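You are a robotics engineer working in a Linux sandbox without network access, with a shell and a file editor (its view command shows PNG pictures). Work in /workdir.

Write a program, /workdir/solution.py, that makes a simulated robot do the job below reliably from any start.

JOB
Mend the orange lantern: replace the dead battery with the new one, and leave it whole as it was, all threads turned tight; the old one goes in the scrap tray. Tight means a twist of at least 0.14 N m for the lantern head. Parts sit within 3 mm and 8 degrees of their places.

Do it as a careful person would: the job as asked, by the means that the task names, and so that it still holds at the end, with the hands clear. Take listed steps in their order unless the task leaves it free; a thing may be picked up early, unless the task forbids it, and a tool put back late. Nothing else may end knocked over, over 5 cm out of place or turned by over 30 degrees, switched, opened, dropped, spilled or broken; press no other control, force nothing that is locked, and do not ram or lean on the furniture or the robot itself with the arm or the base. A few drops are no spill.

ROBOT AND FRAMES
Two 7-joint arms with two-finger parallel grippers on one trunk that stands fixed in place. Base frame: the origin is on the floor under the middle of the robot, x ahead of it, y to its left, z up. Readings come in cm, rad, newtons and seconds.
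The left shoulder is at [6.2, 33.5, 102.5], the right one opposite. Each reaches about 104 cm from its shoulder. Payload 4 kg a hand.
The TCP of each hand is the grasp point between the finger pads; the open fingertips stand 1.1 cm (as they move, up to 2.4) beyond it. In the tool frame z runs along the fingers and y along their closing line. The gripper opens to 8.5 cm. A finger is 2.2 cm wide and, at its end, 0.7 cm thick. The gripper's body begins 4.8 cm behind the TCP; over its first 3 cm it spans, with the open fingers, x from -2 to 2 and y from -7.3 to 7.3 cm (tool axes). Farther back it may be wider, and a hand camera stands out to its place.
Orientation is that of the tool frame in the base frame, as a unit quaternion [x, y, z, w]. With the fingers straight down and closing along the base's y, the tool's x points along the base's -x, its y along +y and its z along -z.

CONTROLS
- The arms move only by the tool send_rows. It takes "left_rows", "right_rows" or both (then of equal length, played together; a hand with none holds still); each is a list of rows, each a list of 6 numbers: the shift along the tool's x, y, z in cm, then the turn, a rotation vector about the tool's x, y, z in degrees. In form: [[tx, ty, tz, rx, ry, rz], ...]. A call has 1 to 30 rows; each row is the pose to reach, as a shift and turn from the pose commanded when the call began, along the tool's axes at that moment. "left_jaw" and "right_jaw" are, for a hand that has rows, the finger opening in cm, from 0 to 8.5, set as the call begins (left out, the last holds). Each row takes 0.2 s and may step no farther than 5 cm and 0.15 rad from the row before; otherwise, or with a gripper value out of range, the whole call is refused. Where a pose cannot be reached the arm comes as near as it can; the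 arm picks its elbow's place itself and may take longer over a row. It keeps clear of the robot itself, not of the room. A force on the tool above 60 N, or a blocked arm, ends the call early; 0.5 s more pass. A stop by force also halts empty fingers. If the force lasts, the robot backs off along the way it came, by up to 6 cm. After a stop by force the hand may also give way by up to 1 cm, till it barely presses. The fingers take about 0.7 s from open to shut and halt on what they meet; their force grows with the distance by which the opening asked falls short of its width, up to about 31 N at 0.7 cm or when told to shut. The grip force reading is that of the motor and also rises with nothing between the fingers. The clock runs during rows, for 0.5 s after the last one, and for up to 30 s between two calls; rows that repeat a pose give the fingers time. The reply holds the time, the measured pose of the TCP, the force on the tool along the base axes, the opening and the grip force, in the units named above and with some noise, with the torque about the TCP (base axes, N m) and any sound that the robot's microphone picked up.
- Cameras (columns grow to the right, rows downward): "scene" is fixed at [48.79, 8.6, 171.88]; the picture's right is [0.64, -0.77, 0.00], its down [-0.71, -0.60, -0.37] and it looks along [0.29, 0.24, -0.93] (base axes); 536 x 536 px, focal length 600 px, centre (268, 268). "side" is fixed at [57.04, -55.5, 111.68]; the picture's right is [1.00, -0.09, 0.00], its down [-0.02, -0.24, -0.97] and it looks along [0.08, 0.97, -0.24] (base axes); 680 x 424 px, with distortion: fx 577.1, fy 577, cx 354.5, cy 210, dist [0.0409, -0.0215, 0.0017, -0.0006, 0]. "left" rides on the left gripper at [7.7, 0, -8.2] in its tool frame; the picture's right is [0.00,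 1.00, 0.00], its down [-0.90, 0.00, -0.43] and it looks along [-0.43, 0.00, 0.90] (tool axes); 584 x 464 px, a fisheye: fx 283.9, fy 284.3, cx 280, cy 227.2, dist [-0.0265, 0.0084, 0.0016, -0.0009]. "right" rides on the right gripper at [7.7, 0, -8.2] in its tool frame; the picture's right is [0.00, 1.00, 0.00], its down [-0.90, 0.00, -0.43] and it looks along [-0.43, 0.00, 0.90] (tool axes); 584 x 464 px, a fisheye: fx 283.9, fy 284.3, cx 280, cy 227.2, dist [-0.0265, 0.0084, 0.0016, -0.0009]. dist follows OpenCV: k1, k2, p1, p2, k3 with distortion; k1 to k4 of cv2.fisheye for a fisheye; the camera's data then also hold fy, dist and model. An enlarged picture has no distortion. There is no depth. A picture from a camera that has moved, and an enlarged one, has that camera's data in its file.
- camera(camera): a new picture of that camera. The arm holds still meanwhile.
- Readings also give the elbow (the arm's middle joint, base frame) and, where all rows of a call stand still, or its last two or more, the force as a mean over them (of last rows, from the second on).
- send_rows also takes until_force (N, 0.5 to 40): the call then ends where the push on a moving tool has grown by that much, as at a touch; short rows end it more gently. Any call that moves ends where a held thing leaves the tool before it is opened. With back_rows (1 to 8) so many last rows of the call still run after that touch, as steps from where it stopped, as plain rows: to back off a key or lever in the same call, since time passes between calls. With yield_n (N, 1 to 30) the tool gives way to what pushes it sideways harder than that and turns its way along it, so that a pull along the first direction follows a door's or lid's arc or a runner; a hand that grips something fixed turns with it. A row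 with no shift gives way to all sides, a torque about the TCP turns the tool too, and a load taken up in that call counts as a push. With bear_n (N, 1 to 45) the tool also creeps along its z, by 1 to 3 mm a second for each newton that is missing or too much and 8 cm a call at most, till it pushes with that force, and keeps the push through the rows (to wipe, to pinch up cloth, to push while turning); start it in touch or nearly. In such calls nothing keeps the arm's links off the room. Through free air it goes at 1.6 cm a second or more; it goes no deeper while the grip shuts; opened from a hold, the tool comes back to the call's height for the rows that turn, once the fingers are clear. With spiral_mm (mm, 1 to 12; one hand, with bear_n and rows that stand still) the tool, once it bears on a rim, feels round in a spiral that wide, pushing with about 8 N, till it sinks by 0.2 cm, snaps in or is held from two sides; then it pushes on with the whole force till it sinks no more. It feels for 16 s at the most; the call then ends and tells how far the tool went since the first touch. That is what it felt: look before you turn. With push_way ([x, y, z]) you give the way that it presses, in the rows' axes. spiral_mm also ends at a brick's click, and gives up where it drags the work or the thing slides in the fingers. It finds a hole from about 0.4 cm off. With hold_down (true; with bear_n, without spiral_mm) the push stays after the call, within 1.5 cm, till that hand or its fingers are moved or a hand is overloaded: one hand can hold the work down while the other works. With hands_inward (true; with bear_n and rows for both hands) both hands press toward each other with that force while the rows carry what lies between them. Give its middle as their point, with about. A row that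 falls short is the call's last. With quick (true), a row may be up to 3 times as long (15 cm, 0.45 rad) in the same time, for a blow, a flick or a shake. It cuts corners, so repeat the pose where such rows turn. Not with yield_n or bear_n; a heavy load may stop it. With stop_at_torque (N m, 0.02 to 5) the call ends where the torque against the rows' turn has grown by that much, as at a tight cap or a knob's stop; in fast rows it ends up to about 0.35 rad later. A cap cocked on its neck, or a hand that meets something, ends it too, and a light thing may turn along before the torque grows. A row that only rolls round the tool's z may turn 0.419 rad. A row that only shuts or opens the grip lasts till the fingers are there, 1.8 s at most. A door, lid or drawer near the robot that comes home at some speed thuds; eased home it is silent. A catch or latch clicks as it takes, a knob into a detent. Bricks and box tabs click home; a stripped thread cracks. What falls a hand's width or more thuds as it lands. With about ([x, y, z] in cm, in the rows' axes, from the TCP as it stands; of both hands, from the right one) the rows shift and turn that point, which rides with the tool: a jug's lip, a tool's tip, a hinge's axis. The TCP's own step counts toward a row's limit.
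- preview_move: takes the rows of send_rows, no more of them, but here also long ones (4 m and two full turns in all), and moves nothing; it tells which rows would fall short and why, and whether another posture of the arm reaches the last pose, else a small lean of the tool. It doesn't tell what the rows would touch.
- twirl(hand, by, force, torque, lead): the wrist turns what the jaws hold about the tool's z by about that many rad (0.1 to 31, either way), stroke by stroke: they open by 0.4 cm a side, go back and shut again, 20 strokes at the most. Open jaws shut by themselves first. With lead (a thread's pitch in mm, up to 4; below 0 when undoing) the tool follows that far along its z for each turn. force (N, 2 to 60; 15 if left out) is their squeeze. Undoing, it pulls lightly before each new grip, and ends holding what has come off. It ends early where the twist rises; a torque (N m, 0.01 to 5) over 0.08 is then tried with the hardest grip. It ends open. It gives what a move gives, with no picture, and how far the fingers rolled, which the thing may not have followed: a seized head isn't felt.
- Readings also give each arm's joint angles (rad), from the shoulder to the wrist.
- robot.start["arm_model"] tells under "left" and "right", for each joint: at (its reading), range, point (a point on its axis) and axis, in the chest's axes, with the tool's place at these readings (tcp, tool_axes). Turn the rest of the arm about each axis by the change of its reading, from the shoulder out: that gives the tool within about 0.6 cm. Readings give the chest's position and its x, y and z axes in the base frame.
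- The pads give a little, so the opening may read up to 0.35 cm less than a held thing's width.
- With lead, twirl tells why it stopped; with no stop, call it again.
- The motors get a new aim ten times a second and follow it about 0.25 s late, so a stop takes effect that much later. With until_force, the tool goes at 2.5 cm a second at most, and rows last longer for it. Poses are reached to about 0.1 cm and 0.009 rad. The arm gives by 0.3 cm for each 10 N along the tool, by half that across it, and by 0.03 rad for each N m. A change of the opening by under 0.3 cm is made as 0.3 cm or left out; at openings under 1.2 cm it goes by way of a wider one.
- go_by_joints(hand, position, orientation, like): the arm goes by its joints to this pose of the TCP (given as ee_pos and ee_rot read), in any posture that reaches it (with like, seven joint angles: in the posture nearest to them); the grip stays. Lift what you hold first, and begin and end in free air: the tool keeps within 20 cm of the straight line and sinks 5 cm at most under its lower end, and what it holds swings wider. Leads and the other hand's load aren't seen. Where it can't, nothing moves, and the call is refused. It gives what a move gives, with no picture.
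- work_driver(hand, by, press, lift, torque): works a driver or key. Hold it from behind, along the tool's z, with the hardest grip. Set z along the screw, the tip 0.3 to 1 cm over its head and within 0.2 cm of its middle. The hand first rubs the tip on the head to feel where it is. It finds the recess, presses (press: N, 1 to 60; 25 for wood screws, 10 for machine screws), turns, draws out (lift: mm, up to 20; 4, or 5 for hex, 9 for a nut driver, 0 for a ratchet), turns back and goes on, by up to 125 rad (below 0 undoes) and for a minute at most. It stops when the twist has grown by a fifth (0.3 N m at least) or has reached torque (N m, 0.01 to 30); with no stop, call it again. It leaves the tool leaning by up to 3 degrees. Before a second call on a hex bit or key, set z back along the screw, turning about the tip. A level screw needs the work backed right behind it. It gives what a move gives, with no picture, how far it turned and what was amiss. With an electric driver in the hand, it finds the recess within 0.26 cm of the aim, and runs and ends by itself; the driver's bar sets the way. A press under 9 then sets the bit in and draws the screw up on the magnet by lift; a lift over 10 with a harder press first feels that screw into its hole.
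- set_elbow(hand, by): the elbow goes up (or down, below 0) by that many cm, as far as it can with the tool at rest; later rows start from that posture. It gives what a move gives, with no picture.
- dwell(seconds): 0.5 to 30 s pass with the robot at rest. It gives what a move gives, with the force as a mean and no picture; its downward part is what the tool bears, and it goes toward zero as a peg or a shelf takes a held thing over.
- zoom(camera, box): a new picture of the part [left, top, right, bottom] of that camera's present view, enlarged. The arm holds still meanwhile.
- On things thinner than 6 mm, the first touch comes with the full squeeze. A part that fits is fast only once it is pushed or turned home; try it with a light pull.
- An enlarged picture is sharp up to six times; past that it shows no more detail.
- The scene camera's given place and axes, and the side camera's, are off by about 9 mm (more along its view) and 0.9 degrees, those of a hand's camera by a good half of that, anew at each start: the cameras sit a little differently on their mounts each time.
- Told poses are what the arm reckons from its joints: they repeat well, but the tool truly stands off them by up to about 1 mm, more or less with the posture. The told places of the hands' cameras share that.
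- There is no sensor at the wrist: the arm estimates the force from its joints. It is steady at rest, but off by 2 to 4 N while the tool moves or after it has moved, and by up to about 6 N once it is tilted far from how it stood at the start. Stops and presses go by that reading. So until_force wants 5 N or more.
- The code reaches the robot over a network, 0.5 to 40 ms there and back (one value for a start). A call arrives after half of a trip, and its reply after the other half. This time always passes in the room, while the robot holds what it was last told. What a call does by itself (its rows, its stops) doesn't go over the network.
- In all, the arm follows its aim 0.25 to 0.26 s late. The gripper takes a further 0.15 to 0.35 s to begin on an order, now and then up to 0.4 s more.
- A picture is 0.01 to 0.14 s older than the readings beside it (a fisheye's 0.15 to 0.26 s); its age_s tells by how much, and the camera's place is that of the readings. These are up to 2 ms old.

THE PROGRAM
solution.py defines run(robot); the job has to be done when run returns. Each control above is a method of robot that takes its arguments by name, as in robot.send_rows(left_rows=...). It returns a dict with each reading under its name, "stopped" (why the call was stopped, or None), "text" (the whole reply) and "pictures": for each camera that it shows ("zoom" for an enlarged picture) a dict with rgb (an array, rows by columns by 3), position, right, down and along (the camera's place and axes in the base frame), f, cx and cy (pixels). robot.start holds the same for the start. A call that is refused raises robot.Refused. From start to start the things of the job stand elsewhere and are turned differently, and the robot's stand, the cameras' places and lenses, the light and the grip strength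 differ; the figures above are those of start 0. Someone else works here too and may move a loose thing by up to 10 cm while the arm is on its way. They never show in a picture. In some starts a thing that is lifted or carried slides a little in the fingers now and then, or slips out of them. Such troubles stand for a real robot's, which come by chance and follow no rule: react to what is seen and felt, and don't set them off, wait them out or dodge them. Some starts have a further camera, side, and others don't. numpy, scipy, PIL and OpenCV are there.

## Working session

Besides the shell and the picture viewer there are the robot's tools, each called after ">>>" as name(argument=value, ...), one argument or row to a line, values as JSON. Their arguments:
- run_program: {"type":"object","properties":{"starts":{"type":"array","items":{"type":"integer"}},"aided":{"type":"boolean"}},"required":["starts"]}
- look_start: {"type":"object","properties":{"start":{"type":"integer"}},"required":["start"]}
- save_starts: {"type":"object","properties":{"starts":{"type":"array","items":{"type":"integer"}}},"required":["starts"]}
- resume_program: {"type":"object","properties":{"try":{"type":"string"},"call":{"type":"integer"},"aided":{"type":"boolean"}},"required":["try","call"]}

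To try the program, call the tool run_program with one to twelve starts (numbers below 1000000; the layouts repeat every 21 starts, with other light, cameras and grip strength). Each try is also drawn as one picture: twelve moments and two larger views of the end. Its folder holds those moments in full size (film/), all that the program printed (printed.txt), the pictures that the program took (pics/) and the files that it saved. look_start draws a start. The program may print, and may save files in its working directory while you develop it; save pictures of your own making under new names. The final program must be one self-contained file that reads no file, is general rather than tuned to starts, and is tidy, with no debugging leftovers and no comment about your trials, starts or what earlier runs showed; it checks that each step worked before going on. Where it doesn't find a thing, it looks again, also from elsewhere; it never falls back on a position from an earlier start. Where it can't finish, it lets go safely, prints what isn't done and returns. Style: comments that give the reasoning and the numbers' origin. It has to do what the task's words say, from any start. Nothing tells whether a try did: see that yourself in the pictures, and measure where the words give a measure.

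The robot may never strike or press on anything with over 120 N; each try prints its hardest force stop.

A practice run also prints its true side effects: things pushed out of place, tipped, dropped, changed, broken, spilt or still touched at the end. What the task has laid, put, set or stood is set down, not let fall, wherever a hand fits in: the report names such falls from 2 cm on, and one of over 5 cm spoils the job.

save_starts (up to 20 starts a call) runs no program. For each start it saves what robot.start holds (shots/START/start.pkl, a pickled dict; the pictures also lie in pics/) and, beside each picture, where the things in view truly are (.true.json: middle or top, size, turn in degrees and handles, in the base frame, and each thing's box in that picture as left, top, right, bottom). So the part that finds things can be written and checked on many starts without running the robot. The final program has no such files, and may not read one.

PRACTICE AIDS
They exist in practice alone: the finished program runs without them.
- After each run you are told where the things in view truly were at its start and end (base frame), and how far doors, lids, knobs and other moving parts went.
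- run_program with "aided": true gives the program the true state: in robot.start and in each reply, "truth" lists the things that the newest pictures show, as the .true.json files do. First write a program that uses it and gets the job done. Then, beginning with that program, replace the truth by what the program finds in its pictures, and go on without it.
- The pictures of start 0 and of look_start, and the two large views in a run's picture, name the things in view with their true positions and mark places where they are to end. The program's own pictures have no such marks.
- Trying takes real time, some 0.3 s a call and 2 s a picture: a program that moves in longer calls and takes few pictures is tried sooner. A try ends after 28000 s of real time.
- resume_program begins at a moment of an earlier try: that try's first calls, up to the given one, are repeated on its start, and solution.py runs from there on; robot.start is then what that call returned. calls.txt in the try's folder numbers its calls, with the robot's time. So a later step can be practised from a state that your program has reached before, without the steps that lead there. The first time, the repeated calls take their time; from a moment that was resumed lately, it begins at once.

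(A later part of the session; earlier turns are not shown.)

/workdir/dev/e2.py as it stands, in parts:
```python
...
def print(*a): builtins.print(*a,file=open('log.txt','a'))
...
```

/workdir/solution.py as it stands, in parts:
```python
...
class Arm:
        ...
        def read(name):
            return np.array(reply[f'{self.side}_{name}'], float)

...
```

>>> run_program(
  starts=[5018,5019,5020,5021,5022,5023,5024,5025,5026,5027,5031,5034],
)

```text
start 5018: the program ran to its end; ended at 405 s after 275 calls; force stops 0; side effects: none; picture: runs/031_start5018/film.png
truly, at the start (base frame, cm): lantern body middle [70.9, 37.4, 76.9], turned -45.0 degrees; new battery middle [55.5, 27.2, 77.1], turned -76.0 degrees; reflector cup middle [70.9, 37.4, 83.3], turned -45.0 degrees; thick lens middle [70.9, 37.4, 85.0], turned -45.0 degrees; lantern head middle [70.9, 37.4, 82.5], turned -45.0 degrees; scrap tray inside top [81.2, 21.0, 74.4], turned -90.0 degrees; duster middle [63.8, 8.0, 75.6], its own corners [[55.3, 17.1, 74.6], [53.4, -1.1, 74.5], [74.4, -1.0, 74.5], [74.6, 17.1, 74.5]], 54% lying open; rag dish middle [64.0, 8.0, 75.1], turned -90.0 degrees; card holder middle [42.0, 86.2, 74.9], turned 0.0 degrees
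truly, at the end (base frame, cm): lantern body middle [71.8, 37.8, 76.9], turned -55.0 degrees; new battery middle [71.9, 37.8, 78.3], turned -55.0 degrees; contact cap middle [71.9, 37.9, 80.9], turned -55.0 degrees; light puck middle [71.9, 37.9, 82.6], turned -55.0 degrees; reflector cup middle [71.9, 37.9, 83.3], turned -55.0 degrees; thick lens middle [71.9, 37.9, 85.0], turned -55.0 degrees; lantern head middle [71.8, 37.8, 82.5], turned -40.0 degrees; dead battery middle [80.1, 21.2, 77.5], turned -9.0 degrees; scrap tray inside top [81.2, 21.0, 74.4], turned -90.0 degrees; scrap tray middle [81.2, 21.0, 75.5], turned -90.0 degrees; duster middle [63.8, 8.0, 75.6], its own corners [[55.3, 17.1, 74.6], [53.4, -1.1, 74.5], [74.4, -1.0, 74.5], [74.6, 17.1, 74.5]], 54% lying open; lantern leaflet middle [103.5, 23.5, 87.3], turned -91.0 degrees; rag dish middle [64.0, 8.0, 75.1], turned -90.0 degrees

start 5019: the program ran to its end; ended at 447 s after 288 calls; force stops 0; side effects: none; picture: runs/031_start5019/film.png
truly, at the start (base frame, cm): lantern body middle [68.7, 36.7, 76.9], turned -90.0 degrees; new battery middle [59.9, 41.2, 77.1], turned -86.0 degrees; reflector cup middle [68.7, 36.7, 83.3], turned -90.0 degrees; thick lens middle [68.7, 36.7, 85.0], turned -90.0 degrees; lantern head middle [68.7, 36.7, 82.5], turned -90.0 degrees; scrap tray inside top [81.2, 21.0, 74.4], turned -90.0 degrees; duster middle [63.8, 8.0, 75.6], its own corners [[55.3, 17.1, 74.6], [53.4, -1.1, 74.5], [74.4, -1.0, 74.5], [74.6, 17.1, 74.5]], 54% lying open; rag dish middle [64.0, 8.0, 75.1], turned -90.0 degrees
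truly, at the end (base frame, cm): lantern body middle [70.4, 36.7, 76.9], turned -97.0 degrees; new battery middle [70.4, 36.6, 78.3], turned 83.0 degrees; contact cap middle [70.4, 36.7, 80.9], turned -96.0 degrees; light puck middle [70.4, 36.7, 82.6], turned -96.0 degrees; reflector cup middle [70.4, 36.7, 83.3], turned -96.0 degrees; thick lens middle [70.4, 36.7, 85.0], turned -96.0 degrees; lantern head middle [70.4, 36.7, 82.5], turned 137.0 degrees; dead battery middle [80.3, 21.2, 77.5], turned -9.0 degrees; scrap tray inside top [81.2, 21.0, 74.4], turned -90.0 degrees; scrap tray middle [81.2, 21.0, 75.5], turned -90.0 degrees; duster middle [63.8, 8.0, 75.6], its own corners [[55.3, 17.1, 74.6], [53.4, -1.1, 74.5], [74.4, -1.0, 74.5], [74.6, 17.1, 74.5]], 54% lying open; rag dish middle [64.0, 8.0, 75.1], turned -90.0 degrees; lantern leaflet middle [101.7, 21.4, 87.3], turned -88.0 degrees

start 5020: the program ran to its end; ended at 413 s after 280 calls; force stops 0; side effects: none; picture: runs/031_start5020/film.png
truly, at the start (base frame, cm): lantern body middle [64.9, 28.5, 76.9], turned -155.0 degrees; new battery middle [52.9, 34.6, 77.1], turned 106.0 degrees; reflector cup middle [64.9, 28.5, 83.3], turned -155.0 degrees; thick lens middle [64.9, 28.5, 85.0], turned -155.0 degrees; lantern head middle [64.9, 28.5, 82.5], turned -155.0 degrees; scrap tray inside top [81.2, 21.0, 74.4], turned -90.0 degrees; duster middle [63.8, 8.0, 75.6], its own corners [[55.3, 17.1, 74.6], [53.4, -1.1, 74.5], [74.4, -1.0, 74.5], [74.5, 17.1, 74.5]], 54% lying open; rag dish middle [64.0, 8.0, 75.1], turned -90.0 degrees
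truly, at the end (base frame, cm): lantern body middle [65.4, 28.3, 76.9], turned -162.0 degrees; new battery middle [65.3, 28.3, 78.3], turned -162.0 degrees; contact cap middle [65.3, 28.3, 80.9], turned -161.0 degrees; light puck middle [65.3, 28.3, 82.6], turned -161.0 degrees; reflector cup middle [65.3, 28.3, 83.3], turned -161.0 degrees; thick lens middle [65.2, 28.3, 85.0], turned -161.0 degrees; lantern head middle [65.4, 28.3, 82.5], turned -91.0 degrees; dead battery middle [80.2, 21.1, 77.5], turned 171.0 degrees; scrap tray inside top [81.2, 21.0, 74.4], turned -90.0 degrees; scrap tray middle [81.2, 21.0, 75.5], turned -90.0 degrees; duster middle [63.8, 8.0, 75.6], its own corners [[55.3, 17.1, 74.6], [53.4, -1.1, 74.5], [74.4, -1.0, 74.5], [74.5, 17.1, 74.5]], 54% lying open; rag dish middle [64.0, 8.0, 75.1], turned -90.0 degrees; lantern leaflet middle [103.5, 25.6, 87.3], turned -86.0 degrees

start 5021: the program ran to its end; ended at 424 s after 277 calls; force stops 0; side effects: none; picture: runs/031_start5021/film.png
truly, at the start (base frame, cm): lantern body middle [65.1, 32.5, 76.9], turned -155.0 degrees; new battery middle [75.6, 39.0, 77.1], turned 88.0 degrees; reflector cup middle [65.1, 32.5, 83.3], turned -155.0 degrees; thick lens middle [65.1, 32.5, 85.0], turned -155.0 degrees; lantern head middle [65.1, 32.5, 82.5], turned -155.0 degrees; scrap tray inside top [81.2, 26.0, 74.4], turned -90.0 degrees; duster middle [63.8, 13.0, 75.6], its own corners [[55.3, 22.1, 74.6], [53.4, 3.9, 74.5], [74.4, 4.0, 74.5], [74.6, 22.1, 74.5]], 54% lying open; rag dish middle [64.0, 13.0, 75.1], turned -90.0 degrees
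truly, at the end (base frame, cm): lantern body middle [66.0, 32.3, 76.9], turned -158.0 degrees; new battery middle [66.0, 32.3, 78.3], turned 22.0 degrees; contact cap middle [66.0, 32.4, 80.9], turned -154.0 degrees; light puck middle [66.0, 32.3, 82.6], turned -154.0 degrees; reflector cup middle [66.0, 32.4, 83.3], turned -155.0 degrees; thick lens middle [66.1, 32.3, 85.0], turned -155.0 degrees; lantern head middle [66.0, 32.3, 82.5], turned 98.0 degrees; dead battery middle [80.2, 26.1, 77.5], turned 175.0 degrees; scrap tray inside top [81.2, 26.0, 74.4], turned -90.0 degrees; scrap tray middle [81.2, 26.0, 75.5], turned -90.0 degrees; duster middle [63.8, 13.0, 75.6], its own corners [[55.3, 22.1, 74.6], [53.4, 3.9, 74.5], [74.4, 4.0, 74.5], [74.6, 22.1, 74.5]], 54% lying open; rag dish middle [64.0, 13.0, 75.1], turned -90.0 degrees; lantern leaflet middle [101.1, 26.4, 87.3], turned -87.0 degrees

start 5022: the program ran to its end; ended at 410 s after 275 calls; force stops 0; side effects: none; picture: runs/031_start5022/film.png
truly, at the start (base frame, cm): lantern body middle [68.8, 33.3, 76.9], turned -158.0 degrees; new battery middle [71.4, 23.7, 77.1], turned -112.0 degrees; reflector cup middle [68.8, 33.3, 83.3], turned -158.0 degrees; thick lens middle [68.8, 33.3, 85.0], turned -158.0 degrees; lantern head middle [68.8, 33.3, 82.5], turned -158.0 degrees; scrap tray inside top [86.2, 21.0, 74.4], turned -90.0 degrees; duster middle [68.8, 8.0, 75.6], its own corners [[60.3, 17.1, 74.6], [58.4, -1.1, 74.5], [79.4, -1.0, 74.5], [79.6, 17.1, 74.5]], 54% lying open; rag dish middle [69.0, 8.0, 75.1], turned -90.0 degrees
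truly, at the end (base frame, cm): lantern body middle [70.1, 33.3, 76.9], turned -170.0 degrees; new battery middle [70.1, 33.3, 78.3], turned -170.0 degrees; contact cap middle [70.1, 33.3, 80.9], turned -170.0 degrees; light puck middle [70.2, 33.4, 82.6], turned -170.0 degrees; reflector cup middle [70.2, 33.3, 83.3], turned -170.0 degrees; thick lens middle [70.2, 33.2, 85.0], turned -170.0 degrees; lantern head middle [70.1, 33.3, 82.5], turned -39.0 degrees; dead battery middle [85.2, 21.1, 77.5], turned 171.0 degrees; scrap tray inside top [86.2, 21.0, 74.4], turned -90.0 degrees; scrap tray middle [86.2, 21.0, 75.5], turned -90.0 degrees; duster middle [68.8, 8.0, 75.6], its own corners [[60.3, 17.1, 74.6], [58.4, -1.1, 74.5], [79.4, -1.0, 74.5], [79.6, 17.1, 74.5]], 54% lying open; rag dish middle [69.0, 8.0, 75.1], turned -90.0 degrees; lantern leaflet middle [107.0, 30.8, 87.3], turned -87.0 degrees

start 5023: the program ran to its end; ended at 421 s after 277 calls; force stops 0; side effects: none; picture: runs/031_start5023/film.png
truly, at the start (base frame, cm): lantern body middle [66.8, -22.3, 76.9], turned -136.0 degrees; new battery middle [76.9, -26.5, 77.1], turned 2.0 degrees; reflector cup middle [66.8, -22.3, 83.3], turned -136.0 degrees; thick lens middle [66.8, -22.3, 85.0], turned -136.0 degrees; lantern head middle [66.8, -22.3, 82.5], turned -136.0 degrees; scrap tray inside top [69.6, -39.8, 74.4], turned 163.0 degrees; duster middle [50.7, -46.5, 75.6], its own corners [[51.2, -34.1, 74.6], [37.0, -45.6, 74.5], [51.9, -60.4, 74.5], [64.8, -47.7, 74.5]], 54% lying open; rag dish middle [50.9, -46.7, 75.1], turned -135.0 degrees; scrap tray middle [69.6, -39.8, 75.5], turned 163.0 degrees
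truly, at the end (base frame, cm): lantern body middle [68.1, -21.9, 76.9], turned -149.0 degrees; new battery middle [68.1, -21.8, 78.3], turned 31.0 degrees; light puck middle [68.1, -21.8, 82.6], turned -150.0 degrees; reflector cup middle [68.2, -21.8, 83.3], turned -150.0 degrees; thick lens middle [68.2, -21.8, 85.0], turned -150.0 degrees; lantern head middle [68.1, -21.9, 82.5], turned -158.0 degrees; dead battery middle [68.6, -39.7, 77.5], turned 174.0 degrees; scrap tray inside top [69.7, -39.8, 74.4], turned 163.0 degrees; scrap tray middle [69.7, -39.8, 75.5], turned 163.0 degrees; duster middle [50.7, -46.5, 75.6], its own corners [[51.2, -34.1, 74.6], [37.0, -45.6, 74.5], [51.9, -60.4, 74.5], [64.8, -47.7, 74.5]], 54% lying open; rag dish middle [50.9, -46.7, 75.1], turned -135.0 degrees

start 5024: the program ran to its end; ended at 415 s after 283 calls; force stops 0; side effects: none; picture: runs/031_start5024/film.png
truly, at the start (base frame, cm): lantern body middle [62.1, 30.5, 76.9], turned -71.0 degrees; new battery middle [70.7, 33.7, 77.1], turned -110.0 degrees; reflector cup middle [62.1, 30.5, 83.3], turned -71.0 degrees; thick lens middle [62.1, 30.5, 85.0], turned -71.0 degrees; lantern head middle [62.1, 30.5, 82.5], turned -71.0 degrees; scrap tray inside top [81.2, 21.0, 74.4], turned -90.0 degrees; duster middle [63.8, 8.0, 75.6], its own corners [[55.3, 17.1, 74.6], [53.4, -1.1, 74.5], [74.4, -1.0, 74.5], [74.6, 17.1, 74.5]], 54% lying open; rag dish middle [64.0, 8.0, 75.1], turned -90.0 degrees; card holder middle [42.0, 86.2, 74.9], turned 0.0 degrees
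truly, at the end (base frame, cm): lantern body middle [63.3, 30.3, 76.9], turned -84.0 degrees; new battery middle [63.4, 30.4, 78.3], turned 96.0 degrees; contact cap middle [63.4, 30.4, 80.9], turned -84.0 degrees; light puck middle [63.4, 30.4, 82.6], turned -84.0 degrees; reflector cup middle [63.4, 30.4, 83.3], turned -84.0 degrees; thick lens middle [63.4, 30.4, 85.0], turned -84.0 degrees; lantern head middle [63.3, 30.3, 82.5], turned 54.0 degrees; dead battery middle [80.2, 21.1, 77.5], turned -9.0 degrees; scrap tray inside top [81.2, 21.0, 74.4], turned -90.0 degrees; scrap tray middle [81.2, 21.0, 75.5], turned -90.0 degrees; duster middle [63.8, 8.0, 75.6], its own corners [[55.3, 17.1, 74.6], [53.4, -1.1, 74.5], [74.4, -1.0, 74.5], [74.6, 17.1, 74.5]], 54% lying open; rag dish middle [64.0, 8.0, 75.1], turned -90.0 degrees; lantern leaflet middle [101.4, 17.3, 87.3], turned -87.0 degrees

start 5025: the program ran to its end; ended at 468 s after 310 calls; force stops 0; side effects: none; picture: runs/031_start5025/film.png
truly, at the start (base frame, cm): lantern body middle [72.2, 30.5, 76.9], turned -117.0 degrees; new battery middle [85.4, 38.4, 77.1], turned -40.0 degrees; light puck middle [72.2, 30.5, 82.6], turned -117.0 degrees; reflector cup middle [72.2, 30.5, 83.3], turned -117.0 degrees; thick lens middle [72.2, 30.5, 85.0], turned -117.0 degrees; lantern head middle [72.2, 30.5, 82.5], turned -117.0 degrees; scrap tray inside top [86.2, 26.0, 74.4], turned -90.0 degrees; duster middle [68.8, 13.0, 75.6], its own corners [[60.3, 22.1, 74.6], [58.4, 3.9, 74.5], [79.4, 4.0, 74.5], [79.6, 22.1, 74.5]], 54% lying open; rag dish middle [69.0, 13.0, 75.1], turned -90.0 degrees
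truly, at the end (base frame, cm): lantern body middle [73.1, 30.9, 76.9], turned -129.0 degrees; new battery middle [73.1, 30.9, 78.3], turned 51.0 degrees; light puck middle [73.0, 30.9, 82.6], turned -130.0 degrees; reflector cup middle [73.0, 30.9, 83.3], turned -130.0 degrees; thick lens middle [73.0, 30.8, 85.0], turned -130.0 degrees; lantern head middle [73.1, 30.9, 82.5], turned -32.0 degrees; dead battery middle [85.2, 26.0, 77.5], turned 175.0 degrees; scrap tray inside top [86.2, 26.0, 74.4], turned -90.0 degrees; scrap tray middle [86.2, 26.0, 75.5], turned -90.0 degrees; duster middle [68.8, 13.0, 75.6], its own corners [[60.3, 22.1, 74.6], [58.4, 3.9, 74.5], [79.4, 4.0, 74.5], [79.6, 22.1, 74.5]], 54% lying open; rag dish middle [69.0, 13.0, 75.1], turned -90.0 degrees; lantern leaflet middle [107.8, 26.6, 87.3], turned -80.0 degrees

start 5026: the program ran to its end; ended at 404 s after 276 calls; force stops 0; side effects: none; picture: runs/031_start5026/film.png
truly, at the start (base frame, cm): lantern body middle [62.0, 33.9, 76.9], turned -118.0 degrees; new battery middle [52.2, 37.8, 77.1], turned 175.0 degrees; reflector cup middle [62.0, 33.9, 83.3], turned -118.0 degrees; thick lens middle [62.0, 33.9, 85.0], turned -118.0 degrees; lantern head middle [62.0, 33.9, 82.5], turned -118.0 degrees; scrap tray inside top [81.2, 21.0, 74.4], turned -90.0 degrees; duster middle [63.8, 8.0, 75.6], its own corners [[55.3, 17.1, 74.6], [53.4, -1.1, 74.5], [74.4, -1.0, 74.5], [74.6, 17.1, 74.5]], 54% lying open; rag dish middle [64.0, 8.0, 75.1], turned -90.0 degrees
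truly, at the end (base frame, cm): lantern body middle [62.9, 33.9, 76.9], turned -130.0 degrees; new battery middle [62.9, 34.0, 78.3], turned -129.0 degrees; contact cap middle [62.9, 34.0, 80.9], turned -129.0 degrees; light puck middle [62.9, 34.0, 82.6], turned -129.0 degrees; reflector cup middle [62.9, 34.0, 83.3], turned -129.0 degrees; thick lens middle [62.9, 33.9, 85.0], turned -129.0 degrees; lantern head middle [62.9, 33.9, 82.5], turned -80.0 degrees; dead battery middle [80.2, 21.2, 77.5], turned 171.0 degrees; scrap tray inside top [81.2, 21.0, 74.4], turned -90.0 degrees; scrap tray middle [81.2, 21.0, 75.5], turned -90.0 degrees; duster middle [63.8, 8.0, 75.6], its own corners [[55.3, 17.1, 74.6], [53.4, -1.1, 74.5], [74.4, -1.0, 74.5], [74.6, 17.1, 74.5]], 54% lying open; rag dish middle [64.0, 8.0, 75.1], turned -90.0 degrees; lantern leaflet middle [101.0, 34.5, 87.3], turned -87.0 degrees

start 5027: the program ran to its end; ended at 426 s after 289 calls; force stops 0; side effects: none; picture: runs/031_start5027/film.png
truly, at the start (base frame, cm): lantern body middle [64.4, 38.1, 76.9], turned -104.0 degrees; new battery middle [62.8, 28.4, 77.1], turned 11.0 degrees; reflector cup middle [64.4, 38.1, 83.3], turned -104.0 degrees; thick lens middle [64.4, 38.1, 85.0], turned -104.0 degrees; lantern head middle [64.4, 38.1, 82.5], turned -104.0 degrees; scrap tray inside top [81.2, 26.0, 74.4], turned -90.0 degrees; duster middle [63.8, 13.0, 75.6], its own corners [[55.3, 22.1, 74.6], [53.4, 3.9, 74.5], [74.4, 4.0, 74.5], [74.6, 22.1, 74.5]], 54% lying open; rag dish middle [64.0, 13.0, 75.1], turned -90.0 degrees; card holder middle [42.0, 91.2, 74.9], turned 0.0 degrees
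truly, at the end (base frame, cm): lantern body middle [66.4, 39.1, 76.9], turned -116.0 degrees; new battery middle [66.4, 39.0, 78.3], turned 64.0 degrees; contact cap middle [66.4, 39.1, 80.9], turned -125.0 degrees; light puck middle [66.4, 39.1, 82.6], turned -118.0 degrees; reflector cup middle [66.4, 39.1, 83.3], turned -118.0 degrees; thick lens middle [66.4, 39.0, 85.0], turned -118.0 degrees; lantern head middle [66.4, 39.1, 82.5], turned -10.0 degrees; dead battery middle [80.2, 26.1, 77.5], turned 174.0 degrees; scrap tray inside top [81.2, 26.0, 74.4], turned -90.0 degrees; scrap tray middle [81.2, 26.0, 75.5], turned -90.0 degrees; duster middle [63.8, 13.0, 75.6], its own corners [[55.3, 22.1, 74.6], [53.4, 3.9, 74.5], [74.4, 4.0, 74.5], [74.6, 22.1, 74.5]], 54% lying open; rag dish middle [64.0, 13.0, 75.1], turned -90.0 degrees; lantern leaflet middle [102.2, 39.4, 87.3], turned -94.0 degrees

start 5031: the program ran to its end; ended at 446 s after 289 calls; force stops 0; side effects: none; picture: runs/031_start5031/film.png
truly, at the start (base frame, cm): lantern body middle [74.5, -16.5, 76.9], turned -76.0 degrees; new battery middle [64.5, -8.8, 77.1], turned 162.0 degrees; reflector cup middle [74.5, -16.5, 83.3], turned -76.0 degrees; thick lens middle [74.5, -16.5, 85.0], turned -76.0 degrees; lantern head middle [74.5, -16.5, 82.5], turned -76.0 degrees; scrap tray inside top [79.3, -35.5, 74.4], turned -135.0 degrees; duster middle [57.8, -32.3, 75.6], its own corners [[58.3, -20.0, 74.6], [44.0, -31.5, 74.5], [59.0, -46.2, 74.5], [71.9, -33.5, 74.5]], 54% lying open; rag dish middle [58.0, -32.5, 75.1], turned -135.0 degrees; swab tub middle [27.1, -69.7, 77.9], turned -135.0 degrees; dusting brush middle [21.4, -65.1, 78.5], turned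 -135.0 degrees; scrap tray middle [79.3, -35.5, 75.5], turned -135.0 degrees; spray can middle [32.0, -75.2, 79.4], turned -135.0 degrees; oil dropper middle [17.2, -60.3, 77.7], turned -135.0 degrees
truly, at the end (base frame, cm): lantern body middle [71.9, -17.7, 76.9], turned -78.0 degrees; new battery middle [72.0, -17.7, 78.3], turned 102.0 degrees; light puck middle [71.9, -17.7, 82.6], turned -78.0 degrees; reflector cup middle [71.9, -17.7, 83.3], turned -78.0 degrees; thick lens middle [71.9, -17.7, 85.0], turned -78.0 degrees; lantern head middle [71.9, -17.7, 82.5], turned 6.0 degrees; dead battery middle [78.3, -35.3, 77.5], turned -2.0 degrees; scrap tray inside top [79.3, -35.5, 74.4], turned -135.0 degrees; duster middle [57.8, -32.3, 75.6], its own corners [[58.3, -20.0, 74.6], [44.0, -31.5, 74.5], [59.0, -46.2, 74.5], [71.9, -33.5, 74.5]], 54% lying open; scrap tray middle [79.3, -35.5, 75.5], turned -135.0 degrees; rag dish middle [58.0, -32.5, 75.1], turned -135.0 degrees; lantern leaflet middle [105.1, -34.8, 87.3], turned -134.0 degrees

start 5034: the program ran to its end; ended at 413 s after 270 calls; force stops 0; side effects: none; picture: runs/031_start5034/film.png
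truly, at the start (base frame, cm): lantern body middle [74.6, 43.4, 76.9], turned -53.0 degrees; new battery middle [70.2, 32.5, 77.1], turned -127.0 degrees; reflector cup middle [74.6, 43.4, 83.3], turned -53.0 degrees; thick lens middle [74.6, 43.4, 85.0], turned -53.0 degrees; lantern head middle [74.6, 43.4, 82.5], turned -53.0 degrees; scrap tray inside top [91.2, 26.0, 74.4], turned -90.0 degrees
truly, at the end (base frame, cm): lantern body middle [75.6, 43.5, 76.9], turned -58.0 degrees; new battery middle [75.6, 43.5, 78.3], turned 122.0 degrees; contact cap middle [75.6, 43.5, 80.9], turned -58.0 degrees; light puck middle [75.6, 43.5, 82.6], turned -58.0 degrees; reflector cup middle [75.6, 43.5, 83.3], turned -58.0 degrees; thick lens middle [75.6, 43.5, 85.0], turned -58.0 degrees; lantern head middle [75.6, 43.5, 82.5], turned 42.0 degrees; dead battery middle [90.2, 26.0, 77.5], turned -5.0 degrees; scrap tray inside top [91.2, 26.0, 74.4], turned -90.0 degrees; scrap tray middle [91.2, 26.0, 75.5], turned -90.0 degrees; duster middle [73.8, 12.8, 75.6], its own corners [[65.3, 21.9, 74.6], [63.5, 3.6, 74.5], [84.6, 4.0, 74.5], [84.6, 22.0, 74.5]], 54% lying open; rag dish middle [74.1, 12.8, 75.1], turned -90.0 degrees
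```

```bash
cd /workdir; wc -l solution.py; python3 -c "import ast;ast.parse(open('solution.py').read());print('ok')"; grep -nE "open\(|pickle|truth|np\.load|imread|imwrite|\.save\(" solution.py | head; ls runs | tail -15
```

```text
1509 solution.py
ok
030_start311
030_start312
030_start313
031_start5018
031_start5019
031_start5020
031_start5021
031_start5022
031_start5023
031_start5024
031_start5025
031_start5026
031_start5027
031_start5031
031_start5034
```

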